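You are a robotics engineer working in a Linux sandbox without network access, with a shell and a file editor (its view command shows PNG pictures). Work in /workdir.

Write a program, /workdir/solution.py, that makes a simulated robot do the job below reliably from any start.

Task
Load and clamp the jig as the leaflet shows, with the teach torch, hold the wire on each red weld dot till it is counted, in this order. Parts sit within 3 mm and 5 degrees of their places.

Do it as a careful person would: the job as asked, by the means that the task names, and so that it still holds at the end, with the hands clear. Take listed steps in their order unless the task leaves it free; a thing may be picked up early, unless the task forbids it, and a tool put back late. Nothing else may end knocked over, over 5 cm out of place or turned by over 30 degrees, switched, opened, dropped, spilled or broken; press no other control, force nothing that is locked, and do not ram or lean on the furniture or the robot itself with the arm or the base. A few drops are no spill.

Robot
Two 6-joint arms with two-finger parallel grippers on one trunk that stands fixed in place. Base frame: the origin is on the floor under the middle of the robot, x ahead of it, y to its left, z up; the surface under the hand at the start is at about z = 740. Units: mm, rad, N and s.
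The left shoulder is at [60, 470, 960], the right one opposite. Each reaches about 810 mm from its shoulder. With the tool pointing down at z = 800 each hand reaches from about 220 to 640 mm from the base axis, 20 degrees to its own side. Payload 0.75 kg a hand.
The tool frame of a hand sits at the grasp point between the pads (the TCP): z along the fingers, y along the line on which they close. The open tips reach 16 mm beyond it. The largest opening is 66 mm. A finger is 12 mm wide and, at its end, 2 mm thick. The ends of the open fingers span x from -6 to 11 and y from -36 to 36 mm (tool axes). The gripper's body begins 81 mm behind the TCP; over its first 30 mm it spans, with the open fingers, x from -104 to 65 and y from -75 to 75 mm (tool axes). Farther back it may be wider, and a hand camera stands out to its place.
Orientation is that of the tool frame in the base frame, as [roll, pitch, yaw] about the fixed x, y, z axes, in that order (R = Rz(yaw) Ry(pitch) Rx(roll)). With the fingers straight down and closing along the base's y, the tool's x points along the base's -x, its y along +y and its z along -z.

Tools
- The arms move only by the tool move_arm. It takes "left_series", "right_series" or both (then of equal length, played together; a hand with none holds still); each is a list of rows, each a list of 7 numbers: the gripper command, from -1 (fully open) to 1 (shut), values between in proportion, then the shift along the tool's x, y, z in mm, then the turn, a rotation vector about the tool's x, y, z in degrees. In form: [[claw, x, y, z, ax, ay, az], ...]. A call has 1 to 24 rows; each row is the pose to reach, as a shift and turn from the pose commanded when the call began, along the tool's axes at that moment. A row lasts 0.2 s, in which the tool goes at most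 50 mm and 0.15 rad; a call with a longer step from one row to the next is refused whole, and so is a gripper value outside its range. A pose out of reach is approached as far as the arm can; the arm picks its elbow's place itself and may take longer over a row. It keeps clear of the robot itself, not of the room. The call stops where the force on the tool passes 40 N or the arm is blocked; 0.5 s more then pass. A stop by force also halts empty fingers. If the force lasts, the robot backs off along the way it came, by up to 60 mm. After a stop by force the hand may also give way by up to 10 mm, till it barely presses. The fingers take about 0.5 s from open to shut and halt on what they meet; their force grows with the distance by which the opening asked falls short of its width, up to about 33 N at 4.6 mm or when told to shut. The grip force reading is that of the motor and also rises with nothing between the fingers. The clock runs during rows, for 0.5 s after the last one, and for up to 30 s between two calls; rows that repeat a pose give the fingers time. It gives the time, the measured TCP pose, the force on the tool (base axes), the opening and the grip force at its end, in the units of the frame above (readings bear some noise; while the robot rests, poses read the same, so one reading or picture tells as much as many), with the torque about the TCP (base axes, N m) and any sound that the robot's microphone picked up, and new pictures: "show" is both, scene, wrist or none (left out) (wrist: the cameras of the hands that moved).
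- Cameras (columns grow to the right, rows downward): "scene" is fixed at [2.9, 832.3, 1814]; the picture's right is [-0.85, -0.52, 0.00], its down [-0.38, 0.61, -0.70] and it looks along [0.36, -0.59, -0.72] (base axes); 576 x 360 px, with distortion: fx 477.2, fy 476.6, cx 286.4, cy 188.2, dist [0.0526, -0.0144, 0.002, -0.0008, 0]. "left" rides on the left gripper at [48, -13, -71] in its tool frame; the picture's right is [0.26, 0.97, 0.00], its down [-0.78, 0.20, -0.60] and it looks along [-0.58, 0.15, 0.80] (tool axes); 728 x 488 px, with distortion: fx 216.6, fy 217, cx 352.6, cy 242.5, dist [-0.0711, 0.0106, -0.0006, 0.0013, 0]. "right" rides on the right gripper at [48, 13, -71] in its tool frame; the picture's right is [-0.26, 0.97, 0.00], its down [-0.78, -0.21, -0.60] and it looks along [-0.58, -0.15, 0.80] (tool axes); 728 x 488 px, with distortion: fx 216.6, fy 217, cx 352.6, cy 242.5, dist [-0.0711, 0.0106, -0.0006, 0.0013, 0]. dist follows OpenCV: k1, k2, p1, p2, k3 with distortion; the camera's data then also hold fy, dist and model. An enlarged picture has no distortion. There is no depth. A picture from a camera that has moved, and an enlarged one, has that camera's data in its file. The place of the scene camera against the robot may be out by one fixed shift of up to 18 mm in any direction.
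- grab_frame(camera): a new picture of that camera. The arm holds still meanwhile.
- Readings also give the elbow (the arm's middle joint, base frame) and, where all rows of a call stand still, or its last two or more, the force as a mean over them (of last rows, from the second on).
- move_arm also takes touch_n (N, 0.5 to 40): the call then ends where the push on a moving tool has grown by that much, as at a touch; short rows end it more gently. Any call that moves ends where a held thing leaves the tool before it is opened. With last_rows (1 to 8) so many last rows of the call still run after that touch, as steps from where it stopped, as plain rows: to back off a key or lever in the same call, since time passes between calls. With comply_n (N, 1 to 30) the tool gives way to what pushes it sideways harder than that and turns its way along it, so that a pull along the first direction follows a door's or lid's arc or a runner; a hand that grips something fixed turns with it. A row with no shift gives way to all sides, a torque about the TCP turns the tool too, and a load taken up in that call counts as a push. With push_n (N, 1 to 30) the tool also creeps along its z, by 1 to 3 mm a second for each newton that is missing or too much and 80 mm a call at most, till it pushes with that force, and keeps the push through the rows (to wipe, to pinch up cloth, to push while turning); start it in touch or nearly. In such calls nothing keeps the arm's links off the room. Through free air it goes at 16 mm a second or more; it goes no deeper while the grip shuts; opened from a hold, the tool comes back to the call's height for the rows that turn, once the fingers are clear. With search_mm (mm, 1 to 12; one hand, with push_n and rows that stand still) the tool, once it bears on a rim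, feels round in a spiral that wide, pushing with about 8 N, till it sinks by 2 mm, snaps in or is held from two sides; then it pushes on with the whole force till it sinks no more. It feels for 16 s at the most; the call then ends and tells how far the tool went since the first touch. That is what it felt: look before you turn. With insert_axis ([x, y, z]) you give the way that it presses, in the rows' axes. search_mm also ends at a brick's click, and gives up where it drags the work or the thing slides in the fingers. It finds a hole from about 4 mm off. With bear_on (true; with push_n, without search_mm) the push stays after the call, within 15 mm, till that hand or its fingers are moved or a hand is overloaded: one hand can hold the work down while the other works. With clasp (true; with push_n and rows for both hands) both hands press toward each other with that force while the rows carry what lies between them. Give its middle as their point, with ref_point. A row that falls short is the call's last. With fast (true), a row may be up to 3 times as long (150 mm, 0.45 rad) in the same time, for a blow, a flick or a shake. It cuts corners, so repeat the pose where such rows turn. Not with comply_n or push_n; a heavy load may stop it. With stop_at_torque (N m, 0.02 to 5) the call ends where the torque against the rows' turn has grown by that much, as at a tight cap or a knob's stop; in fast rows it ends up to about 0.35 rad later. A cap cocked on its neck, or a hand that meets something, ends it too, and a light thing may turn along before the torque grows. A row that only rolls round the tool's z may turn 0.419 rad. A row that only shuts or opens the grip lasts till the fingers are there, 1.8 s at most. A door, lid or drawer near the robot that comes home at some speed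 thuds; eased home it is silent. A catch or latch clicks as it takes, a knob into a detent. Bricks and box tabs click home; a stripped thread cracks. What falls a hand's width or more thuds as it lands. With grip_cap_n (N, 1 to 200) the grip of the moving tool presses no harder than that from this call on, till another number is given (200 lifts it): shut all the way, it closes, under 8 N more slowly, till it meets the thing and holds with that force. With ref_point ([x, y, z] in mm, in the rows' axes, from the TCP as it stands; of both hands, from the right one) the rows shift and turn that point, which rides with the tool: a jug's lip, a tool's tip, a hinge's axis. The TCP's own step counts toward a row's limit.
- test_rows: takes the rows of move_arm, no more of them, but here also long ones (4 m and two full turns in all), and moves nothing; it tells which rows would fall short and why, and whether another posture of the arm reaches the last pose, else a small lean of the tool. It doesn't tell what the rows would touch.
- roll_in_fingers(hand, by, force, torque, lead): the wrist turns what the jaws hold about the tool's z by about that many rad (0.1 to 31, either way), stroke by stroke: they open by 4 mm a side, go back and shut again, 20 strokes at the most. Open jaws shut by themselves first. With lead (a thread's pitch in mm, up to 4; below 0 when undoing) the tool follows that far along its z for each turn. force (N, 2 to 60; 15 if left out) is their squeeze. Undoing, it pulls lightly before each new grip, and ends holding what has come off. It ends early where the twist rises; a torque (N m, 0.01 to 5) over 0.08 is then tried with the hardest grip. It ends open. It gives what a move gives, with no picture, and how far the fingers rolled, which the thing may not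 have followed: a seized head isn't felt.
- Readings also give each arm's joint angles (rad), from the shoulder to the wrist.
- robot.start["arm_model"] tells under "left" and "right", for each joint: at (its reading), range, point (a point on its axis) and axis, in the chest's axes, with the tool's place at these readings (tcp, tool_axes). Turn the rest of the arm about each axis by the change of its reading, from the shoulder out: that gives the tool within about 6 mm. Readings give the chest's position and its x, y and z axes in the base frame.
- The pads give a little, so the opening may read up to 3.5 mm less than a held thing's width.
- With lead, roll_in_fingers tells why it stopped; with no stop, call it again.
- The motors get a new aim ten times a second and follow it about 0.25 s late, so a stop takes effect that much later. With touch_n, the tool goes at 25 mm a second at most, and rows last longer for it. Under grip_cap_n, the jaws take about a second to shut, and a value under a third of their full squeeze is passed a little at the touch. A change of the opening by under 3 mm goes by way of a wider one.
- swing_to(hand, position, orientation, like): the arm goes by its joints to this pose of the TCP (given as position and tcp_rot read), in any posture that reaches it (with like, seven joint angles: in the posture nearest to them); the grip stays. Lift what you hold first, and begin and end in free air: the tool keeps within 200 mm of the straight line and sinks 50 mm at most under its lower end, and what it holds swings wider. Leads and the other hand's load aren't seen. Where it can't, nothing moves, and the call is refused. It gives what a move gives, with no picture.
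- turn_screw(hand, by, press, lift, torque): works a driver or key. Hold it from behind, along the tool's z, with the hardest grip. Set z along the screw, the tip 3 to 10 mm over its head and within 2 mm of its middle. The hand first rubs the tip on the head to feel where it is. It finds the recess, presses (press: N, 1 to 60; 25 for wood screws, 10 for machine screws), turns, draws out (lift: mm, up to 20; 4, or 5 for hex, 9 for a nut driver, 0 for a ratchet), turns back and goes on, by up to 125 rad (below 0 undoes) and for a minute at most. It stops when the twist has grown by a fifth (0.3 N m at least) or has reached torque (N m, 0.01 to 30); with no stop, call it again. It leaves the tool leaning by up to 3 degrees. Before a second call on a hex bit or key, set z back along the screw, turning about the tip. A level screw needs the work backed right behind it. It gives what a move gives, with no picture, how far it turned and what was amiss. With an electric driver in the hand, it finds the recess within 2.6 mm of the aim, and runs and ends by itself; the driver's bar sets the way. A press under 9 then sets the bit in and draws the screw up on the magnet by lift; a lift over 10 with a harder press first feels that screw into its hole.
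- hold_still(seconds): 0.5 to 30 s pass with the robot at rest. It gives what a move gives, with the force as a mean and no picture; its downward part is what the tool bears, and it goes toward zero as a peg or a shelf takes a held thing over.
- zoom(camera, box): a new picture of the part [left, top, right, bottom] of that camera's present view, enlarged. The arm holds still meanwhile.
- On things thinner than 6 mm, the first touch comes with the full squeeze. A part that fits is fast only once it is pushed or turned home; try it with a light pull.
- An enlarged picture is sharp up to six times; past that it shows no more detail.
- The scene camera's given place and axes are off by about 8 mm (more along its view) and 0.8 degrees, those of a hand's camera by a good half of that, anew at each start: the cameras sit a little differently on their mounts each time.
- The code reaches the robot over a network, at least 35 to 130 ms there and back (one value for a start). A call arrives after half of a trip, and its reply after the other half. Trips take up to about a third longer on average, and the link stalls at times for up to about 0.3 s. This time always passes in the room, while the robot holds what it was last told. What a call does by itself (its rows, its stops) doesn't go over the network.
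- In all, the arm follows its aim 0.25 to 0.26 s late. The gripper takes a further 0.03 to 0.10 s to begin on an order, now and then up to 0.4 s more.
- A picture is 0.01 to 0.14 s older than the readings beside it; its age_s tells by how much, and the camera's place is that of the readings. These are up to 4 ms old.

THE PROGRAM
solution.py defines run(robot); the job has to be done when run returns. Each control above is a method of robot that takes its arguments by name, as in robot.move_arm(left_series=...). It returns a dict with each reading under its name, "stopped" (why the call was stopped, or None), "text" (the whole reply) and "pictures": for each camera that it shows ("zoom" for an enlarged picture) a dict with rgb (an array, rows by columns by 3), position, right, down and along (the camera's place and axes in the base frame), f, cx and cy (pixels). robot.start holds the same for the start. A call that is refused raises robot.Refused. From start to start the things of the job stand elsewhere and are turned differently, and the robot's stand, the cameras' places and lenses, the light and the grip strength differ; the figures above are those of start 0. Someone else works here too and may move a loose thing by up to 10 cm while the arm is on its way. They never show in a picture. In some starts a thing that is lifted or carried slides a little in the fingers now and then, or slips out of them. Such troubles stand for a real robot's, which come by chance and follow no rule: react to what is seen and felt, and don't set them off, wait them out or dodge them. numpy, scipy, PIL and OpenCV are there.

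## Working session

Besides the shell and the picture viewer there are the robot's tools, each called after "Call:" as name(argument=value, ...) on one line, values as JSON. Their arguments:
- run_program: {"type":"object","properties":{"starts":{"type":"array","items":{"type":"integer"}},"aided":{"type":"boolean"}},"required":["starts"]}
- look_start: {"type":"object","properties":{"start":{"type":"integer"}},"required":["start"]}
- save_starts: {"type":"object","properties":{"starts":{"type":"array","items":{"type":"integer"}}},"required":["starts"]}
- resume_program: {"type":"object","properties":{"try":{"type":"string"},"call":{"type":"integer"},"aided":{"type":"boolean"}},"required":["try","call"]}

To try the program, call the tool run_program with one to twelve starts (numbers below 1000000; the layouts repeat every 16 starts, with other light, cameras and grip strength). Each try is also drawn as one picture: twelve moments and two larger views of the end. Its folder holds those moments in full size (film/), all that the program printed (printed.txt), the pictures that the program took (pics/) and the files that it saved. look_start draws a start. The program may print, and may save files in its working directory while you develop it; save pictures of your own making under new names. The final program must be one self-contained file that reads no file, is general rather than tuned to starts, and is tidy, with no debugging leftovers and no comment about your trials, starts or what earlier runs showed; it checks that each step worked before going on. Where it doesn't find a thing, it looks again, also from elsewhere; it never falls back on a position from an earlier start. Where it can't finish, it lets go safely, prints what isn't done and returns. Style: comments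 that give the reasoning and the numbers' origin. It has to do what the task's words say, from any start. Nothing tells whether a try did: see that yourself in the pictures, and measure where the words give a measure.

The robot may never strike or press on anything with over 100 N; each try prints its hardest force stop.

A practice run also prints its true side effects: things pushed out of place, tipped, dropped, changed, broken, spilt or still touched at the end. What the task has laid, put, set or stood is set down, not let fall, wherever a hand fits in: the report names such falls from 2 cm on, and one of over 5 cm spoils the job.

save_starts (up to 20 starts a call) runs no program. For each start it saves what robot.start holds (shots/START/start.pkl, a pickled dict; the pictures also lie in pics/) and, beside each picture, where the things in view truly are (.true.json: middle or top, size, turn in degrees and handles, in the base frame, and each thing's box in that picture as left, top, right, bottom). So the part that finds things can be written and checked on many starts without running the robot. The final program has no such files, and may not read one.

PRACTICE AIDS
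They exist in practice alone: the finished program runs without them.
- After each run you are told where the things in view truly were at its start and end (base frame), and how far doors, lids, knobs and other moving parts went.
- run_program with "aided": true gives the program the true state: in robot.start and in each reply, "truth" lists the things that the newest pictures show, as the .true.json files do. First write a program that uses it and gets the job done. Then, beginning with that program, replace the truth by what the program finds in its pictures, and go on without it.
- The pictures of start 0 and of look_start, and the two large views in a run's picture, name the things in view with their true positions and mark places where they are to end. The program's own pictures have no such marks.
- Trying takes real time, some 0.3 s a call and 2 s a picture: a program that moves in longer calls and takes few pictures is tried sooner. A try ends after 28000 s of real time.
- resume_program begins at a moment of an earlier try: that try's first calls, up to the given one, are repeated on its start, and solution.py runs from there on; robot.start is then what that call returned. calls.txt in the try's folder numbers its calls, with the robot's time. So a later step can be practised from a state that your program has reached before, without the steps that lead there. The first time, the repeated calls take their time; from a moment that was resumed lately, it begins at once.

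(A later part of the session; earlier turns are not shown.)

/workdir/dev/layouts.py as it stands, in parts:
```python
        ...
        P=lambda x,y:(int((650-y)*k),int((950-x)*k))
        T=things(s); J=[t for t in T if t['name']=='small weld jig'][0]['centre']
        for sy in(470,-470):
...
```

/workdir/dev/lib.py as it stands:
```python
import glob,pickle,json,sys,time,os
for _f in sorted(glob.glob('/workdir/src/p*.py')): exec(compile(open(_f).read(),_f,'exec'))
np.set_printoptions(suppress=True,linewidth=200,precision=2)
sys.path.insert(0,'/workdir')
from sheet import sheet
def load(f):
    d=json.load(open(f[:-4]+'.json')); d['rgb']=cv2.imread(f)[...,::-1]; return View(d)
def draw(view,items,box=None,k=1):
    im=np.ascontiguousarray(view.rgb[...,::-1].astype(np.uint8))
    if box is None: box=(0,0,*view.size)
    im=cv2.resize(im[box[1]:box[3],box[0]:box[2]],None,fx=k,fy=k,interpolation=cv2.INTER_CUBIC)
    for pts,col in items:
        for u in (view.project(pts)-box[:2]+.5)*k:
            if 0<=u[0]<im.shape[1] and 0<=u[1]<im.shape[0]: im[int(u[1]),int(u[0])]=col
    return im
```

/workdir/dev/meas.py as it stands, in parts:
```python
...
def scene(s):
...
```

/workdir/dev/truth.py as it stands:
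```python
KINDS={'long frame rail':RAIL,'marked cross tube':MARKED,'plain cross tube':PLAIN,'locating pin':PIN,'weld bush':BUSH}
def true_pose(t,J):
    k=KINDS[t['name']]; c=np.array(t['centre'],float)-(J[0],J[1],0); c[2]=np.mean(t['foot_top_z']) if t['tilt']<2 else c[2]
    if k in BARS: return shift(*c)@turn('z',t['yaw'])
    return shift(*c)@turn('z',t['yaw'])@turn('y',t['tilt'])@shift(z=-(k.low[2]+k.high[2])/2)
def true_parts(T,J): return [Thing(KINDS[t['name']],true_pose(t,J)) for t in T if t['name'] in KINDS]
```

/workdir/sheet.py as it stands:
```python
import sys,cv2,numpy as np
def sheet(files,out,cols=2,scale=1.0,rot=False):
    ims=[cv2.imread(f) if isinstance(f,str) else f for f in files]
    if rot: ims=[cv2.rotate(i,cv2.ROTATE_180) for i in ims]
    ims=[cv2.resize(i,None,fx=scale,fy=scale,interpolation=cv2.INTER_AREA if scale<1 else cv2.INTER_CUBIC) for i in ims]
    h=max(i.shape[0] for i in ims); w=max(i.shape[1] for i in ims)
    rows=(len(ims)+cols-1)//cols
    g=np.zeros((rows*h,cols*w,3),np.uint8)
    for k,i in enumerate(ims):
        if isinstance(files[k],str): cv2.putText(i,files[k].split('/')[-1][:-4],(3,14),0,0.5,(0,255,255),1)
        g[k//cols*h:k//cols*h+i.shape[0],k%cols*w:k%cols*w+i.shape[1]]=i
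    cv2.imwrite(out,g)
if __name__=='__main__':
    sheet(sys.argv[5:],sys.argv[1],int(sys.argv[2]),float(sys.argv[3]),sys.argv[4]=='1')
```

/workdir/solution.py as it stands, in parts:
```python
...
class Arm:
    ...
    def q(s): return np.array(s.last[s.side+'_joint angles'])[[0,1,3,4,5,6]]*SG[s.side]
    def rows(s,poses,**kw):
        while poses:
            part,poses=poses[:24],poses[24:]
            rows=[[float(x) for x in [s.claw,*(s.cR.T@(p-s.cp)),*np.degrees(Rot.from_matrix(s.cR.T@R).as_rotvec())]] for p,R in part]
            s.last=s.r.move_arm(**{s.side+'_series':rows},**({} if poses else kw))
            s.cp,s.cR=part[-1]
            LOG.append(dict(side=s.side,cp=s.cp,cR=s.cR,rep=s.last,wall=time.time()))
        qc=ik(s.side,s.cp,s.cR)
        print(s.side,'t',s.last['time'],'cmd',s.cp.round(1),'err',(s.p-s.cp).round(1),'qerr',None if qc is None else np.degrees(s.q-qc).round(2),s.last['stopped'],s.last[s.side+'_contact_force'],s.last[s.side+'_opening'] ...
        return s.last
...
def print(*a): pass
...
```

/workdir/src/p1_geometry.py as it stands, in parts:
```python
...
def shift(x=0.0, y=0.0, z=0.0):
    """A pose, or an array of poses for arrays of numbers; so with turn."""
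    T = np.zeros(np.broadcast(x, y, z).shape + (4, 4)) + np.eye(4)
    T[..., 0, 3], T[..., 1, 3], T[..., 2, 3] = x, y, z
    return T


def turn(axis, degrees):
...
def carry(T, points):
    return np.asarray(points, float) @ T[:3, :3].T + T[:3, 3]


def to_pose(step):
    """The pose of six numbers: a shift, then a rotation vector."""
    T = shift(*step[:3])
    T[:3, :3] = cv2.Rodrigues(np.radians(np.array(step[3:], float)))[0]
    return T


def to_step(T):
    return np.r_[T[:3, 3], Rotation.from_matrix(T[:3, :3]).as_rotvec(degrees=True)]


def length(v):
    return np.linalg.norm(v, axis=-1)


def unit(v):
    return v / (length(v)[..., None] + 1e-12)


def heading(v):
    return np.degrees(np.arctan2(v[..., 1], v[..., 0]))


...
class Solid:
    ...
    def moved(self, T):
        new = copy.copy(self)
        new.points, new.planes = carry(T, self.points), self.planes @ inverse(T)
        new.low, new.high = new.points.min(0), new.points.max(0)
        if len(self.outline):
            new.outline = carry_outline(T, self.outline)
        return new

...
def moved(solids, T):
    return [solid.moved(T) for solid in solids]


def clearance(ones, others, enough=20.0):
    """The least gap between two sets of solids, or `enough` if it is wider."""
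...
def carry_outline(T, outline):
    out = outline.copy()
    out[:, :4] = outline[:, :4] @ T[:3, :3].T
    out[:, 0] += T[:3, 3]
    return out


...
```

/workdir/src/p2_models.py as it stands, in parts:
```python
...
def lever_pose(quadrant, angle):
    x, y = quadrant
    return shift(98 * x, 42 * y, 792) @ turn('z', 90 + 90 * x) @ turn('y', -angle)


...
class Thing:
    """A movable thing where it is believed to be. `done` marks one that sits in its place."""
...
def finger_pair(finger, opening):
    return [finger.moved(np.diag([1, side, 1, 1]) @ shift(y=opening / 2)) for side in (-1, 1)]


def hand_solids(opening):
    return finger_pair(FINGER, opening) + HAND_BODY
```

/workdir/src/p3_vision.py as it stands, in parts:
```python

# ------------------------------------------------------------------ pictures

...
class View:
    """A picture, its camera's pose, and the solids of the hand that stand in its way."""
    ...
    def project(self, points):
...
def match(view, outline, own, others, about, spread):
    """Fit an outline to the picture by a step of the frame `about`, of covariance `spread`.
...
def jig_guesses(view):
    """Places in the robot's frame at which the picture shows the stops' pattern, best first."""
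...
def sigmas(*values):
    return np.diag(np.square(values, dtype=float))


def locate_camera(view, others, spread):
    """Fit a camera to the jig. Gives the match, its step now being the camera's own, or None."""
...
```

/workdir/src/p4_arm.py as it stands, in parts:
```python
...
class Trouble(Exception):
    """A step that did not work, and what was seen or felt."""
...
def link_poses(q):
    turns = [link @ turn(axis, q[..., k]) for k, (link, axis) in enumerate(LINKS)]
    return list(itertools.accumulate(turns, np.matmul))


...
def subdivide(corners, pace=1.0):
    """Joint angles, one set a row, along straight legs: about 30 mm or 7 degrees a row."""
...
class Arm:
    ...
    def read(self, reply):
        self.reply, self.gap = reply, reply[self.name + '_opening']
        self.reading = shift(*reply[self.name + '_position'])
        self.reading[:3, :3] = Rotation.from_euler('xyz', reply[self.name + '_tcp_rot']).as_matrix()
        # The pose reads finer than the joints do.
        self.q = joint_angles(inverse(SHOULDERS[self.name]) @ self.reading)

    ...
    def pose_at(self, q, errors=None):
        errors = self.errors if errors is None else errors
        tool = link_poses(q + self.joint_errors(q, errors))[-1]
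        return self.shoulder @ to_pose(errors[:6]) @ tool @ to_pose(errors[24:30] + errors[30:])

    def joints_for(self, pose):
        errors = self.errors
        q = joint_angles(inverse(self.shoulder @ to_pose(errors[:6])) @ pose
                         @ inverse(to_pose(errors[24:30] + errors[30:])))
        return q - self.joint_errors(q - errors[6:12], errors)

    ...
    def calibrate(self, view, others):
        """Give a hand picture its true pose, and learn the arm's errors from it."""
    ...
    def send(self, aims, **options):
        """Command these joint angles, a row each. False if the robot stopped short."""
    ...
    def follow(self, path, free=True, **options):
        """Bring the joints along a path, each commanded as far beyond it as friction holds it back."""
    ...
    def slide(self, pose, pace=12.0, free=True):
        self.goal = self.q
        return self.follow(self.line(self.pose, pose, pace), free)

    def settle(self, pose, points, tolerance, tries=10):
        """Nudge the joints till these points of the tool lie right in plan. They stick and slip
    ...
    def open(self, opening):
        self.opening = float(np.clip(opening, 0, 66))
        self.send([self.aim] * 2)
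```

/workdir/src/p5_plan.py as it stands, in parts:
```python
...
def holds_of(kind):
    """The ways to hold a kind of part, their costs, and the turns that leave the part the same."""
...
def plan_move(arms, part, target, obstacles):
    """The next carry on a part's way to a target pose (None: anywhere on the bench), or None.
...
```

```bash
cd /workdir && cat >> src/p3_vision.py <<'E'


def measure(view, kind, pose, others, about, spread):
    """Fit a thing that is thought to be at a pose. The match's `pose` is where it is seen."""
    fit = match(view, carry_outline(pose, kind.outline), moved(kind.solids, pose), others, about, spread)
    fit.pose = about @ to_pose(fit.step) @ inverse(about) @ pose
    return fit
E
cat > src/p6_cell.py <<'E'


# ------------------------------------------------------------------ the robot at the bench

PARKED = {'left': np.array([-80.0, -15, 115, 0, 80, 0]), 'right': np.array([80.0, -15, 115, 0, 80, 0])}
FOREARM = box((-30, 30), (-35, 35), (-200, 100), spacing=25)  # in the frame of the forearm's roll


class Cell:
    """The two arms, and what is known of the things on the bench."""

    def __init__(self, robot):
        self.robot = robot
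        self.arms = [Arm(robot, name) for name in SHOULDERS]
        self.levers = [Thing(LEVER, lever_pose(quadrant, LEVER_OPEN)) for quadrant in QUADRANTS]
        self.torch = Thing(TORCH, TORCH_AT_REST)
        self.parts = []
        self.scene = View(robot.start['pictures']['scene'])

    def loose(self, *but):
        but += tuple(arm.held for arm in self.arms)
        return [solid for thing in self.levers + [self.torch] + self.parts if thing not in but
                for solid in thing.solids]

    def obstacles(self, *but):
        return FIXED + self.loose(*but)

    def enlarge(self, camera, view, points):
        """A new picture, from where `view` was taken, that these points fill."""
        pixels = view.project(points)
        scale = np.clip((np.ptp(pixels, axis=0) / view.size).max(), 1 / 6, 0.9)
        half = view.size * scale / 2
        middle = np.clip((pixels.min(0) + pixels.max(0)) / 2, half, view.size - half)
        reply = self.robot.zoom(camera=camera, box=np.r_[middle - half, middle + half].astype(int).tolist())
        close = View(reply['pictures']['zoom'])
        close.pose, close.hand = view.pose, view.hand
        return close

    def find_jig(self):
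        """Draw the arms out of the scene camera's way, and put everything into the jig's frame."""
        for arm in self.arms:
            arm.follow(subdivide([arm.q, np.r_[arm.q[0], PARKED[arm.name][1:]], PARKED[arm.name]]))
        for _ in range(3):
            self.scene = View(self.robot.grab_frame(camera='scene')['pictures']['scene'])
            given = self.scene.pose
            for jig in jig_guesses(self.scene):
                self.scene.pose = inverse(jig) @ given
                close = self.enlarge('scene', self.scene, box((-170, 170), (-260, 200), (TABLE, 800)).points)
                if locate_camera(close, self.loose(), sigmas(10, 10, 12, 0.8, 0.8, 0.8)):
                    self.scene.pose = close.pose
                    for arm in self.arms:
                        arm.shoulder = inverse(jig) @ arm.shoulder
                    return
        raise Trouble('the scene camera does not show the jig')

    def route(self, arm, goal):
        """The lowest way over the bench that leaves 18 mm of room, else the roomiest."""
        obstacles = self.obstacles()
        body = hand_solids(arm.opening) + (moved(arm.held.kind.solids, inverse(arm.grip)) if arm.held else [])

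        def room(path):
            path = np.array(path)
            return min(clearance(moved(body, pose) + [FOREARM.moved(arm.shoulder @ forearm)], obstacles)
                       for pose, forearm in zip(arm.pose_at(path), link_poses(path)[3]))

        def climb(q, height):
            pose = arm.pose_at(q)
            rise = max(0, height - min(solid.low[2] for solid in moved(body, pose)))
            inward = unit(arm.shoulder[:2, 3] - pose[:2, 3])
            tops = [np.clip(arm.joints_for(shift(*way * rise, rise) @ pose), LOWEST, HIGHEST)
                    for way in (inward * 0.15, -pose[:2, 2], inward)]
            return max(tops, key=lambda top: min(8, room(subdivide([q, top]))))

        routes = []
        for height in (825, 865, 900, 960, 1040):  # over pins, clamps, the torch and the leaflet
            tops = [climb(arm.q, height), climb(goal, height)]
            routes.append((room(subdivide(tops, 0.7)), -height, [*tops, goal]))
            if routes[-1][0] >= 18:
                break
        gap, _, corners = max(routes)
        if gap < 3:
            raise Trouble('there is no free way for the %s arm' % arm.name)
        return corners

    def travel(self, arm, goal):
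        """Go to these joint angles. Only one arm is over the bench at a time."""
        if goal is not PARKED[arm.name]:
            self.park(*[other for other in self.arms if other is not arm])
        goal = np.clip(goal, LOWEST, HIGHEST)
        # In a stretched arm friction alone can read as 40 N and stop the call: go on more slowly.
        for pace in (1, 0.5, 0.3, 0.3):
            if arm.follow(subdivide([arm.q] + self.route(arm, goal), pace)):
                return
        raise Trouble('the %s arm is stopped on its way: %s' % (arm.name, arm.reply['stopped']))

    def park(self, *arms):
        for arm in arms:
            if abs(arm.q - PARKED[arm.name]).max() > 6:
                self.travel(arm, PARKED[arm.name])

    def look(self, arm):
        arm.send([arm.aim], show='wrist')
        view = View(arm.reply['pictures'][arm.name])
        view.fit = arm.calibrate(view, self.loose())
        return view
E
cat > dev/harness.py <<'E'

# ---- development harness
import pickle, time, traceback
np.set_printoptions(suppress=True,linewidth=220,precision=2)
_LOG=open('log.txt','w'); _T0=time.time(); DUMP=[]; STATE={'truth':[], 'n':0}
def log(*a): print('[%d %d]'%(STATE['n'],time.time()-_T0),*a,file=_LOG,flush=True)
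class Spy:
    def __init__(s,r):
        s._r=r; s.start=r.start; s.Refused=r.Refused; STATE['truth']=r.start.get('truth',[])
    def __getattr__(s,n):
        f=getattr(s._r,n)
        def call(**kw):
            rep=f(**kw); STATE['n']+=1
            if rep.get('truth'): STATE['truth']=rep['truth']
            extra=[l for l in rep['text'].split('\n') if l and not l.startswith(('left_','right_','chest','time','truth'))] if n not in('zoom','grab_frame') else []
            extra=[l for l in extra if 'pics/' not in l]
            if rep['stopped'] or extra: log('  !!',n,rep['stopped'],' | '.join(extra)[:400])
            return rep
        return call
def dump(tag,view=None,**kw):
    if view is not None: view=copy.copy(view); view.rgb=view.rgb.astype(np.uint8); view={k:v for k,v in view.__dict__.items() if k not in('hand','fit')}
    with open('dump.pkl','ab') as f: pickle.dump(dict(tag=tag,view=view,n=STATE['n'],truth=STATE['truth'],J=STATE.get('J'),**kw),f)
E
cat >> dev/lib.py <<'E'
exec(open('/workdir/dev/truth.py').read())
def dumps(d):
    out=[]
    with open(f'/workdir/runs/{d}/dump.pkl','rb') as f:
        while True:
            try: x=pickle.load(f)
            except Exception: break
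            if x['view']:
                v=View.__new__(View); v.__dict__.update(x['view']); v.rgb=v.rgb.astype(np.float32); v.hand=moved(finger_pair(FINGER,x['gap'])+HAND_BODY[:1],x['tool']) if 'tool' in x else []; x['view']=v
            out.append(x)
    return out
E
cat > dev/exp1.py <<'E'
def tp(part,near):
    c=[p for p in true_parts(STATE['truth'],STATE['J']) if p.kind is part.kind]
    if not c: return near
    P=min(c,key=lambda p:length(p.place-near[:3,3])).pose; sp=holds_of(part.kind)[2] if part.kind in BARS else turn('z',np.arange(360))
    return max(P@sp,key=lambda T:np.trace(T[:3,:3].T@near[:3,:3]))
def LK(c,a,tag,part=None,pose=None):
    p0=a.pose; v=c.look(a); dump(tag,v,tool=a.pose,gap=a.gap,kind=part.kind.name if part else None,pose=pose,side=a.name,things=[(t.kind.name,t.pose) for t in c.parts+c.levers+[c.torch] if t is not part])
    log('look',tag,a.name,(round(v.fit.share,2),v.fit.count) if v.fit else None,'corr',(a.pose-p0)[:3,3],to_step(a.pose@inverse(p0))[3:],'gap',a.gap,'F',a.reply[a.name+'_contact_force'],a.reply[a.name+'_grasp_force']); return v
def err(A,B): return np.r_[(A-B)[:3,3],to_step(A@inverse(B))[3:]]
def setup(robot):
    robot=Spy(robot); J=np.array([t for t in STATE['truth'] if t['name']=='small weld jig'][0]['centre']); STATE['J']=J
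    c=Cell(robot); c.parts=true_parts(STATE['truth'],J); c.find_jig(); log('jig',SHOULDERS['left'][:3,3]-c.arms[0].shoulder[:3,3]-J)
    for a in c.arms:
        az=heading(-a.shoulder[:3,3]); d=length(a.shoulder[:2,3])
        for r,z,roll in((min(d-40,520),980,0),(min(d-20,560),900,60)):
            lean=np.clip(np.degrees(np.arctan2(d-r,z-756))-5,0,35)
            c.travel(a,a.joints_for(a.shoulder@turn('z',az)@shift(r,0,z-960)@turn('y',180-lean)@turn('z',roll))); LK(c,a,'cal')
    return c
def inhand(c,a,tag):
    part=a.held; v=LK(c,a,tag,part,a.pose@inverse(a.grip)); P=a.pose@inverse(a.grip)
    f=measure(v,part.kind,P,c.obstacles(),a.pose@shift(*FINGER_TIPS),sigmas(2,.4,2,2,3,1)); T=tp(part,P)
    log('   inhand belief-truth',err(P,T),'seen-truth',err(f.pose,T),round(f.share,2),f.count); return f,T
def pick(c,m,part):
    a=m.arm; a.opening=min(66,part.kind.width+16); G=m.source@m.grip
    c.travel(a,a.joints_for(G@shift(z=-50))); v=LK(c,a,'before',part,m.source)
    f=measure(v,part.kind,m.source,c.obstacles(part),shift(*part.place),sigmas(3,3,1,.3,.3,3)); log('   seen-truth',err(f.pose,m.source),round(f.share,2),f.count,'hover err',err(a.pose,G@shift(z=-50)))
    if f.share>.5: G=f.pose@m.grip
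    a.slide(G@shift(z=-22)); log('   pre',err(a.pose,G@shift(z=-22))); a.settle(G@shift(z=-22),[FINGER_TIPS],1.5); a.slide(G,6); log('   at',err(a.pose,G)); a.settle(G,[FINGER_TIPS],.8); log('   settled',err(a.pose,G),'q',a.q)
    a.open(0); a.open(0); a.held=part; a.grip=m.grip@inverse(G)@a.pose; a.grip=a.grip@shift(y=inverse(a.grip)[1,3]); log('   shut',a.gap,err(a.pose,G))
    a.slide(shift(z=30)@G,6); log('   lifted',err(a.pose,shift(z=30)@G)); f,T=inhand(c,a,'lifted')
    if f.share>.5: a.grip=inverse(f.pose)@a.pose
def place(c,m,part):
    a=m.arm; k=part.kind; entry={RAIL:14,PLAIN:25,MARKED:25,PIN:36,BUSH:22}[k] if m.final else 0
    G=lambda z: shift(z=z)@m.target@a.grip
    c.travel(a,a.joints_for(G(entry+25))); a.slide(G(entry+8),6); f,T=inhand(c,a,'hover')
    if f.share>.5: a.grip=inverse(f.pose)@a.pose
    pts=carry(inverse(a.grip),[(k.low[0],0,k.low[2]),(k.high[0],0,k.low[2])] if k in BARS else [(0,0,k.low[2])])
    a.slide(G(entry+3),3); n=STATE['n']; ok=a.settle(G(entry+3),pts,.6); log('   settled',ok,STATE['n']-n,err(a.pose,G(entry+3)),'q',a.q)
    if entry:
        a.slide(G(entry-7),2,False); e=err(a.pose,G(entry-7)); log('   entered',e,a.reply[a.name+'_contact_force'])
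        if e[2]>3.5:
            inhand(c,a,'blocked')
            a.send([a.aim],push_n=6,search_mm=4,insert_axis=(-a.pose[2,:3]).tolist()); log('   searched',err(a.pose,G(0)),'lag',a.q-a.aim); inhand(c,a,'searched'); a.aim=a.q
    a.slide(G(-3),4,False); log('   down',err(a.pose,G(0)),a.reply[a.name+'_contact_force']); inhand(c,a,'seated')
    a.open(k.width+10); a.held=None; part.put(m.target); log('   opened',err(a.pose,G(0)))
    a.slide(G(0)@shift(z=-50),8); v=LK(c,a,'after',part,m.target); T=tp(part,m.target); log('   RESULT',k.name,m.final,err(T,m.target)); part.put(T)
def desc(m): 
    g=m.grip@shift(*FINGER_TIPS); return '%s%+.0f%s'%(m.arm.name[0],np.degrees(np.arctan2(-g[0,2],-g[2,2])),'@%.0f'%g[0,3] if abs(g[0,3])>1 else '')
SL=[(RAIL,shift(x,0,768.5)@turn('z',90)) for x in(57.5,-57.5)]+[(k,shift(0,y,768.5)) for k,y in((MARKED,117.5),(PLAIN,0),(MARKED,-117.5))]+[(PIN,shift(0,y,781)) for y in(117.5,0,-117.5)]+[(BUSH,shift(57.5*x,82*y,781)) for x,y in QUADRANTS[::-1]]
def do(c,p,tg):
    for i in range(2):
        m=plan_move(c.arms,p,tg,c.obstacles(p))
        if not m or m.cost>30 and tg is not None: log('NO PLAN',p.kind.name); return
        log('MOVE',p.kind.name,desc(m),p.place,'->',m.target[:3,3]); pick(c,m,p); place(c,m,p)
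        if m.final or tg is None: return
E
cat > dev/exp1_run.py <<'E'
def run(robot):
    try:
        c=setup(robot)
        for p in c.parts:
            if p.kind is BUSH and abs(p.place[0])<95 and abs(p.place[1])<155: do(c,p,None)
        for k,tg in SL:
            cand=[p for p in c.parts if p.kind is k and not p.done]
            if cand: p=min(cand,key=lambda p:length(p.place-tg[:3,3])); do(c,p,tg); p.done=True
        c.park(*c.arms)
    except Exception: log(traceback.format_exc()); print(traceback.format_exc()[-600:])
E
cat src/p*.py dev/harness.py dev/truth.py dev/exp1.py dev/exp1_run.py > solution.py; python3 -c "import solution"
```

```text
(no output)
```

Call:
run_program(starts=[7,13], aided=true)

```text
start 7: the program ran to its end; ended at 776 s after 450 calls; force stops 0; side effects: none; picture: runs/008_start7/film.png
truly, at the start (base frame, mm): long frame rail middle [522.0, 281.0, 752.0], turned -5.0 degrees; long frame rail middle [476.0, 386.0, 752.0], turned -5.0 degrees; marked cross tube middle [301.0, 87.0, 752.0], turned 87.0 degrees; plain cross tube middle [452.0, 528.0, 752.0], turned 41.0 degrees; marked cross tube middle [315.0, 483.0, 752.0], turned 60.0 degrees; weld bush middle [471.0, 25.0, 774.0], turned -49.0 degrees; weld bush middle [557.0, 23.0, 774.0], turned -48.0 degrees; weld bush middle [345.0, -67.0, 758.0], turned 138.0 degrees; weld bush middle [685.0, -157.0, 758.0], turned -85.0 degrees; locating pin middle [620.0, 67.0, 769.0], turned 155.0 degrees; locating pin middle [610.0, -234.0, 769.0], turned 28.0 degrees; locating pin middle [296.0, -104.0, 769.0], turned 81.0 degrees; teach torch middle [495.0, -285.0, 816.0], turned -180.0 degrees; small weld jig middle [480.0, 60.0, 770.0],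 turned -90.0 degrees; first jig toggle clamp middle [358.0, 102.0, 795.0], turned to 100.0 degrees (shut 0.0, open 100.0); second jig toggle clamp middle [358.0, 18.0, 795.0], turned to 100.0 degrees (shut 0.0, open 100.0)
truly, at the end (base frame, mm): long frame rail middle [537.0, 60.0, 768.0], turned -90.0 degrees; long frame rail middle [422.0, 60.0, 768.0], turned -90.0 degrees; marked cross tube middle [480.0, 178.0, 768.0], turned 0.0 degrees; plain cross tube middle [480.0, 61.0, 768.0], turned -180.0 degrees; marked cross tube middle [480.0, -57.0, 768.0], turned -180.0 degrees; weld bush middle [422.0, -23.0, 775.0], turned -33.0 degrees; weld bush middle [537.0, 142.0, 775.0], turned -59.0 degrees; weld bush middle [537.0, -22.0, 775.0], turned -165.0 degrees; weld bush middle [421.0, 141.0, 775.0], turned -36.0 degrees; locating pin middle [480.0, 178.0, 773.0], turned 91.0 degrees; locating pin middle [480.0, -57.0, 773.0], turned -178.0 degrees; locating pin middle [478.0, 122.0, 764.0], turned 17.0 degrees; teach torch middle [495.0, -285.0, 816.0], turned -180.0 degrees; small weld jig middle [480.0, 60.0, 770.0], turned -90.0 degrees; first jig toggle clamp middle [358.0, 102.0, 795.0], turned to 100.0 degrees (shut 0.0, open 100.0); second jig toggle clamp middle [358.0, 18.0, 795.0], turned to 100.0 degrees (shut 0.0, open 100.0)
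truly, parts that move: first jig toggle clamp turns from 0 (shut) to 100 (open) degrees: 100 at the start, 100 to 100 on the way, 100 at the end; second jig toggle clamp turns from 0 (shut) to 100 (open) degrees: 100 at the start, 100 to 100 on the way, 100 at the end; fourth jig toggle clamp turns from 0 (shut) to 100 (open) degrees: 100 at the start, 100 to 100 on the way, 100 at the end; third jig toggle clamp turns from 0 (shut) to 100 (open) degrees: 100 at the start, 100 to 100 on the way, 100 at the end

start 13: the program ran to its end; ended at 651 s after 389 calls; force stops 0; side effects: none; picture: runs/008_start13/film.png
truly, at the start (base frame, mm): long frame rail middle [523.0, 283.0, 752.0], turned -173.0 degrees; long frame rail middle [450.0, 382.0, 752.0], turned -5.0 degrees; marked cross tube middle [295.0, 220.0, 752.0], turned 110.0 degrees; plain cross tube middle [648.0, 409.0, 752.0], turned -161.0 degrees; marked cross tube middle [348.0, 476.0, 752.0], turned -89.0 degrees; weld bush middle [648.0, -141.0, 749.0], turned 0.0 degrees; weld bush middle [342.0, -85.0, 758.0], turned 43.0 degrees; weld bush middle [556.0, -87.0, 774.0], turned 83.0 degrees; weld bush middle [426.0, -233.0, 758.0], turned -168.0 degrees; locating pin middle [648.0, -331.0, 769.0], turned 30.0 degrees; locating pin middle [642.0, -90.0, 769.0], turned -151.0 degrees; locating pin middle [460.0, -344.0, 769.0], turned -50.0 degrees; teach torch middle [495.0, -285.0, 816.0], turned -180.0 degrees; small weld jig middle [480.0, 60.0, 770.0], turned -90.0 degrees; first jig toggle clamp middle [358.0, 102.0, 795.0], turned to 100.0 degrees (shut 0.0, open 100.0); second jig toggle clamp middle [358.0, 18.0, 795.0], turned to 100.0 degrees (shut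 0.0, open 100.0)
truly, at the end (base frame, mm): long frame rail middle [537.0, 59.0, 768.0], turned 90.0 degrees; long frame rail middle [422.0, 60.0, 768.0], turned -90.0 degrees; marked cross tube middle [482.0, 177.0, 781.0], turned 179.0 degrees; plain cross tube middle [599.0, 519.0, 752.0], turned 177.0 degrees; marked cross tube middle [484.0, -56.0, 781.0], turned -177.0 degrees; weld bush middle [648.0, -141.0, 749.0], turned 0.0 degrees; weld bush middle [422.0, -23.0, 775.0], turned 61.0 degrees; weld bush middle [537.0, 142.0, 775.0], turned -119.0 degrees; weld bush middle [422.0, 142.0, 775.0], turned -53.0 degrees; locating pin middle [648.0, -331.0, 769.0], turned 30.0 degrees; locating pin middle [642.0, -90.0, 769.0], turned -151.0 degrees; locating pin middle [480.0, 60.0, 769.0], turned -65.0 degrees; teach torch middle [495.0, -285.0, 816.0], turned -180.0 degrees; small weld jig middle [480.0, 60.0, 770.0], turned -90.0 degrees; first jig toggle clamp middle [358.0, 102.0, 795.0], turned to 100.0 degrees (shut 0.0, open 100.0); second jig toggle clamp middle [358.0, 18.0, 795.0], turned to 100.0 degrees (shut 0.0, open 100.0)
truly, parts that move: first jig toggle clamp turns from 0 (shut) to 100 (open) degrees: 100 at the start, 100 to 100 on the way, 100 at the end; second jig toggle clamp turns from 0 (shut) to 100 (open) degrees: 100 at the start, 100 to 100 on the way, 100 at the end; fourth jig toggle clamp turns from 0 (shut) to 100 (open) degrees: 100 at the start, 100 to 100 on the way, 100 at the end; third jig toggle clamp turns from 0 (shut) to 100 (open) degrees: 100 at the start, 100 to 100 on the way, 100 at the end
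```

```bash
cd /workdir
python3 - <<'E'
import re
t=open('/workdir/runs/008_start7/log.txt').read()
t=re.sub(r'(\d\.\d)\d',r'\1',t); t=re.sub(r' +',' ',t); t=re.sub(r'^\[\d+ \d+\]','',t,flags=re.M)
print('\n'.join(t.split('\n')[:100]))
E
tail -1 runs/008_start7/log.txt
```

```text
 !! move_arm None left joints allow a turn about the tool's z of: [2.97, -2.97]
 !! move_arm None right joints allow a turn about the tool's z of: [2.97, -2.97]
 jig [ -10. 2. -770.]
 !! move_arm None left joints allow a turn about the tool's z of: [2.97, -2.97]
 !! move_arm None left joints allow a turn about the tool's z of: [2.97, -2.97]
 look cal left (np.float64(0.9), np.int64(632)) corr [-10.5 1.8 0.5 ] [-0.8 0.1 0.7 ] gap 66.0 F [-15.5, 13.1, -4.0] 0.1
 !! move_arm None left joints allow a turn about the tool's z of: [1.9, -4.04]
 !! move_arm None left joints allow a turn about the tool's z of: [1.9, -4.04]
 look cal left (np.float64(0.8), np.int64(499)) corr [-0.1 -0.5 0.3] [ 0.0 -0.0 0.0] gap 66.0 F [-20.6, 19.8, -4.0] 0.1
 !! move_arm None left joints allow a turn about the tool's z of: [2.97, -2.97]
 !! move_arm None right joints allow a turn about the tool's z of: [2.97, -2.97]
 !! move_arm None right joints allow a turn about the tool's z of: [2.97, -2.97]
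 look cal right (np.float64(0.8), np.int64(605)) corr [-8.8 0.3 -1.8] [-0.0 0.1 -0.6] gap 66.0 F [-9.2, -11.2, -1.6] 0.2
 !! move_arm None right joints allow a turn about the tool's z of: [1.9, -4.04]
 !! move_arm None right joints allow a turn about the tool's z of: [1.9, -4.04]
 look cal right (np.float64(0.9), np.int64(572)) corr [0.0 0.0 0.2] [-0.0 -0.0 0.0] gap 66.0 F [-6.0, -7.5, 2.6] 0.0
 MOVE bush l-20 [ -9. -35. 778.] -> [-160. 115. 762.]
 !! move_arm None right joints allow a turn about the tool's z of: [2.97, -2.97]
 !! move_arm None left joints allow a turn about the tool's z of: [2.68, -3.41]
 !! move_arm None left joints allow a turn about the tool's z of: [2.68, -3.41]
 look before left (np.float64(0.8), np.int64(382)) corr [-0.2 0.2 -0.7] [0.3 0.1 0.0] gap 36.0 F [-8.8, 8.3, 2.2] 0.1
 seen-truth [ 0.1 -0.6 -0.2 -0.0 0.0 0.3 ] 0.9 70 hover err [-1.4 -0.7 -0.9 0.1 0.6 0. ]
 !! move_arm None left joints allow a turn about the tool's z of: [2.68, -3.41]
 pre [ 3.6 2.0 2.1 0.0 -0.0 0.1 ]
 !! move_arm None left joints allow a turn about the tool's z of: [2.68, -3.41]
 !! move_arm None left joints allow a turn about the tool's z of: [2.68, -3.41]
 !! move_arm None left joints allow a turn about the tool's z of: [2.68, -3.41]
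 !! move_arm None left joints allow a turn about the tool's z of: [2.68, -3.41]
 at [-0.0 -0.9 0.7 -0.2 0.1 0.2]
 !! move_arm None left joints allow a turn about the tool's z of: [2.68, -3.41]
 settled [-0.0 -0.4 -0.7 -0.1 -0.1 0.0] q [-45.2 49.4 65.1 -8.1 46.8 23.8]
 !! move_arm None left joints allow a turn about the tool's z of: [2.68, -3.41]
 !! move_arm None left joints allow a turn about the tool's z of: [2.68, -3.41]
 shut 18.6 [-1.0 0.2 -1.3 0.2 0.1 0.0]
 !! move_arm None left joints allow a turn about the tool's z of: [2.68, -3.36]
 lifted [ -3.0 2.4 -15.4 1.3 1.2 0.0]
 !! move_arm None left joints allow a turn about the tool's z of: [2.68, -3.36]
 look lifted left (np.float64(0.8), np.int64(314)) corr [0.2 0.0 0.6] [ 0.0 -0.0 0.0] gap 18.6 F [-2.5, 0.5, -9.6] 23.0
 inhand belief-truth [ 0.1 -0.2 -0.7 -0.4 -0.1 0.3] seen-truth [ 0.4 -0.7 -1.2 -0.1 0.1 0.3] 0.6 58
 !! move_arm None left joints allow a turn about the tool's z of: [4.72, -1.36]
 !! move_arm None left joints allow a turn about the tool's z of: [4.72, -1.22]
 !! move_arm None left joints allow a turn about the tool's z of: [4.72, -1.22]
 !! move_arm None left joints allow a turn about the tool's z of: [4.72, -1.22]
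 look hover left (np.float64(0.8), np.int64(117)) corr [-0.7 -0.8 -0.0] [ 0.3 -0.1 -0.0] gap 18.6 F [2.2, -2.1, 5.0] 22.0
 inhand belief-truth [ 1.7 0.5 -1.0 0.2 -0.2 0.2 ] seen-truth [ 2.7 1.1 -1.9 0.6 -0.6 0.2] 0.8 70
 !! move_arm None left joints allow a turn about the tool's z of: [4.72, -1.22]
 !! move_arm None left joints allow a turn about the tool's z of: [4.72, -1.22]
 settled True 1 [-0.1 -0.3 -0.5 -0.0 0.0 -0.0] q [-58.5 24.5 116.7 32.2 37.1 -98.2]
 !! move_arm None left joints allow a turn about the tool's z of: [4.72, -1.22]
 down [ 0.6 -0.8 -2.1 -0.2 -0.0 -0.3] [0.8, -3.7, 8.8]
 !! move_arm None left joints allow a turn about the tool's z of: [4.72, -1.22]
 look seated left (np.float64(0.9), np.int64(115)) corr [-0.0 0.0 0.0] [-0.0 -0.0 0. ] gap 18.6 F [0.8, -3.6, 9.8] 22.8
 inhand belief-truth [ 2.5 0.9 -2.1 0.1 -1.0 -0.3] seen-truth [ 2.3 0.9 -2.0 0.3 -0.7 -0.2] 0.8 61
 !! move_arm None left joints allow a turn about the tool's z of: [4.72, -1.22]
 opened [ 0.3 -0.6 -2.3 -0.2 -0.0 -0.3]
 !! move_arm None left joints allow a turn about the tool's z of: [4.72, -1.36]
 !! move_arm None left joints allow a turn about the tool's z of: [4.72, -1.36]
 look after left (np.float64(0.8), np.int64(220)) corr [-0.0 -0.3 0.4] [-0.1 0.0 0. ] gap 29.6 F [0.8, 1.5, -10.0] 0.1
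 RESULT bush False [-2. -2. 0. 0. 0. -0.]
 MOVE bush l-35 [ 77. -37. 778.] -> [165. 115. 762.]
 !! move_arm None left joints allow a turn about the tool's z of: [3.8, -2.04]
 !! move_arm None left joints allow a turn about the tool's z of: [3.8, -2.04]
 look before left (np.float64(0.8), np.int64(350)) corr [-0.1 -0.6 -0.0] [-0.0 -0.0 -0.0] gap 35.6 F [-11.5, 14.1, 4.3] 0.0
 seen-truth [ 0.0 -0.1 -0.1 0.0 -0.0 -0. ] 0.7 66 hover err [-1.9 -0.6 -3.3 0.3 0.4 -0.3 ]
 !! move_arm None left joints allow a turn about the tool's z of: [3.8, -2.29]
 pre [-0.2 -0.3 -2.6 0.4 0.0 -0.5 ]
 !! move_arm None left joints allow a turn about the tool's z of: [3.8, -2.29]
 at [-1.4 -0.2 -0.7 0.1 0.3 0.0]
 !! move_arm None left joints allow a turn about the tool's z of: [3.8, -2.29]
 settled [ 0.6 -0.2 0.1 0.0 0.0 0.0] q [-47.0 56.8 55.3 26.3 39.5 -44.3]
 !! move_arm None left joints allow a turn about the tool's z of: [3.8, -2.29]
 !! move_arm None left joints allow a turn about the tool's z of: [3.8, -2.29]
 shut 18.6 [ 1.6 -0.6 0.4 -0.2 0.0 -0.0]
 !! move_arm None left joints allow a turn about the tool's z of: [3.65, -2.29]
 lifted [-0.4 1.2 -8.7 0.4 0.6 0.2]
 !! move_arm None left joints allow a turn about the tool's z of: [3.65, -2.29]
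 look lifted left (np.float64(0.8), np.int64(267)) corr [-0.0 -0.1 0.2 ] [-0.0 -0.0 0.0] gap 18.6 F [12.7, -13.2, -6.9] 22.6
 inhand belief-truth [-1.3 -0.3 -0.1 -0.1 -0.2 0.2] seen-truth [ 0.4 -0.7 -0.0 0.5 0.0 0.5] 0.5 51
 !! move_arm None left joints allow a turn about the tool's z of: [2.04, -4.04]
 !! move_arm None left joints allow a turn about the tool's z of: [1.9, -4.04]
 !! move_arm None left joints allow a turn about the tool's z of: [1.9, -4.04]
 !! move_arm None left joints allow a turn about the tool's z of: [1.9, -4.04]
 look hover left (np.float64(0.6), np.int64(109)) corr [ 0.1 -0.3 -0.5] [-0.0 -0.0 0.1] gap 18.6 F [-21.3, 7.7, 5.0] 23.0
 inhand belief-truth [ 0.3 -2.2 -0.9 -0.8 0.4 0.2] seen-truth [ 1.4 -3.6 -1.7 -2.0 0.5 -0.0] 0.6 54
 !! move_arm None left joints allow a turn about the tool's z of: [1.9, -4.04]
 !! move_arm None left joints allow a turn about the tool's z of: [1.9, -4.04]
 !! move_arm None left joints allow a turn about the tool's z of: [1.9, -4.04]
 !! move_arm None left joints allow a turn about the tool's z of: [1.9, -4.04]
 !! move_arm None left joints allow a turn about the tool's z of: [1.9, -4.04]
 !! move_arm None left joints allow a turn about the tool's z of: [1.9, -4.04]
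 !! move_arm None left joints allow a turn about the tool's z of: [1.9, -4.04]
 !! move_arm None left joints allow a turn about the tool's z of: [1.9, -4.04]
 !! move_arm None left joints allow a turn about the tool's z of: [1.9, -4.04]
 !! move_arm None left joints allow a turn about the tool's z of: [1.9, -4.04]
 settled True 9 [-0.1 -0.1 0.0 -0.0 0.1 0.0] q [-19.9 57.1 56.7 -31.9 43.5 60.0]
 !! move_arm None left joints allow a turn about the tool's z of: [1.9, -4.04]
 down [-0.8 -0.5 -1.9 -0.1 0.3 0.0] [-23.2, 8.6, 7.0]
 !! move_arm None left joints allow a turn about the tool's z of: [1.9, -4.04]
 look seated left (np.float64(0.6), np.int64(108)) corr [ 0.2 -0.0 0.1] [-0.0 -0.0 0.0] gap 18.6 F [-21.4, 8.2, 6.9] 23.1
 inhand belief-truth [ 1.2 -3.6 -1.7 -1.2 0.3 0.0] seen-truth [ 1.0 -3.4 -1.6 -1.4 0.5 -0.0] 0.7 52
[450 1207]   !! move_arm None right joints allow a turn about the tool's z of: [2.967, -2.967]
```

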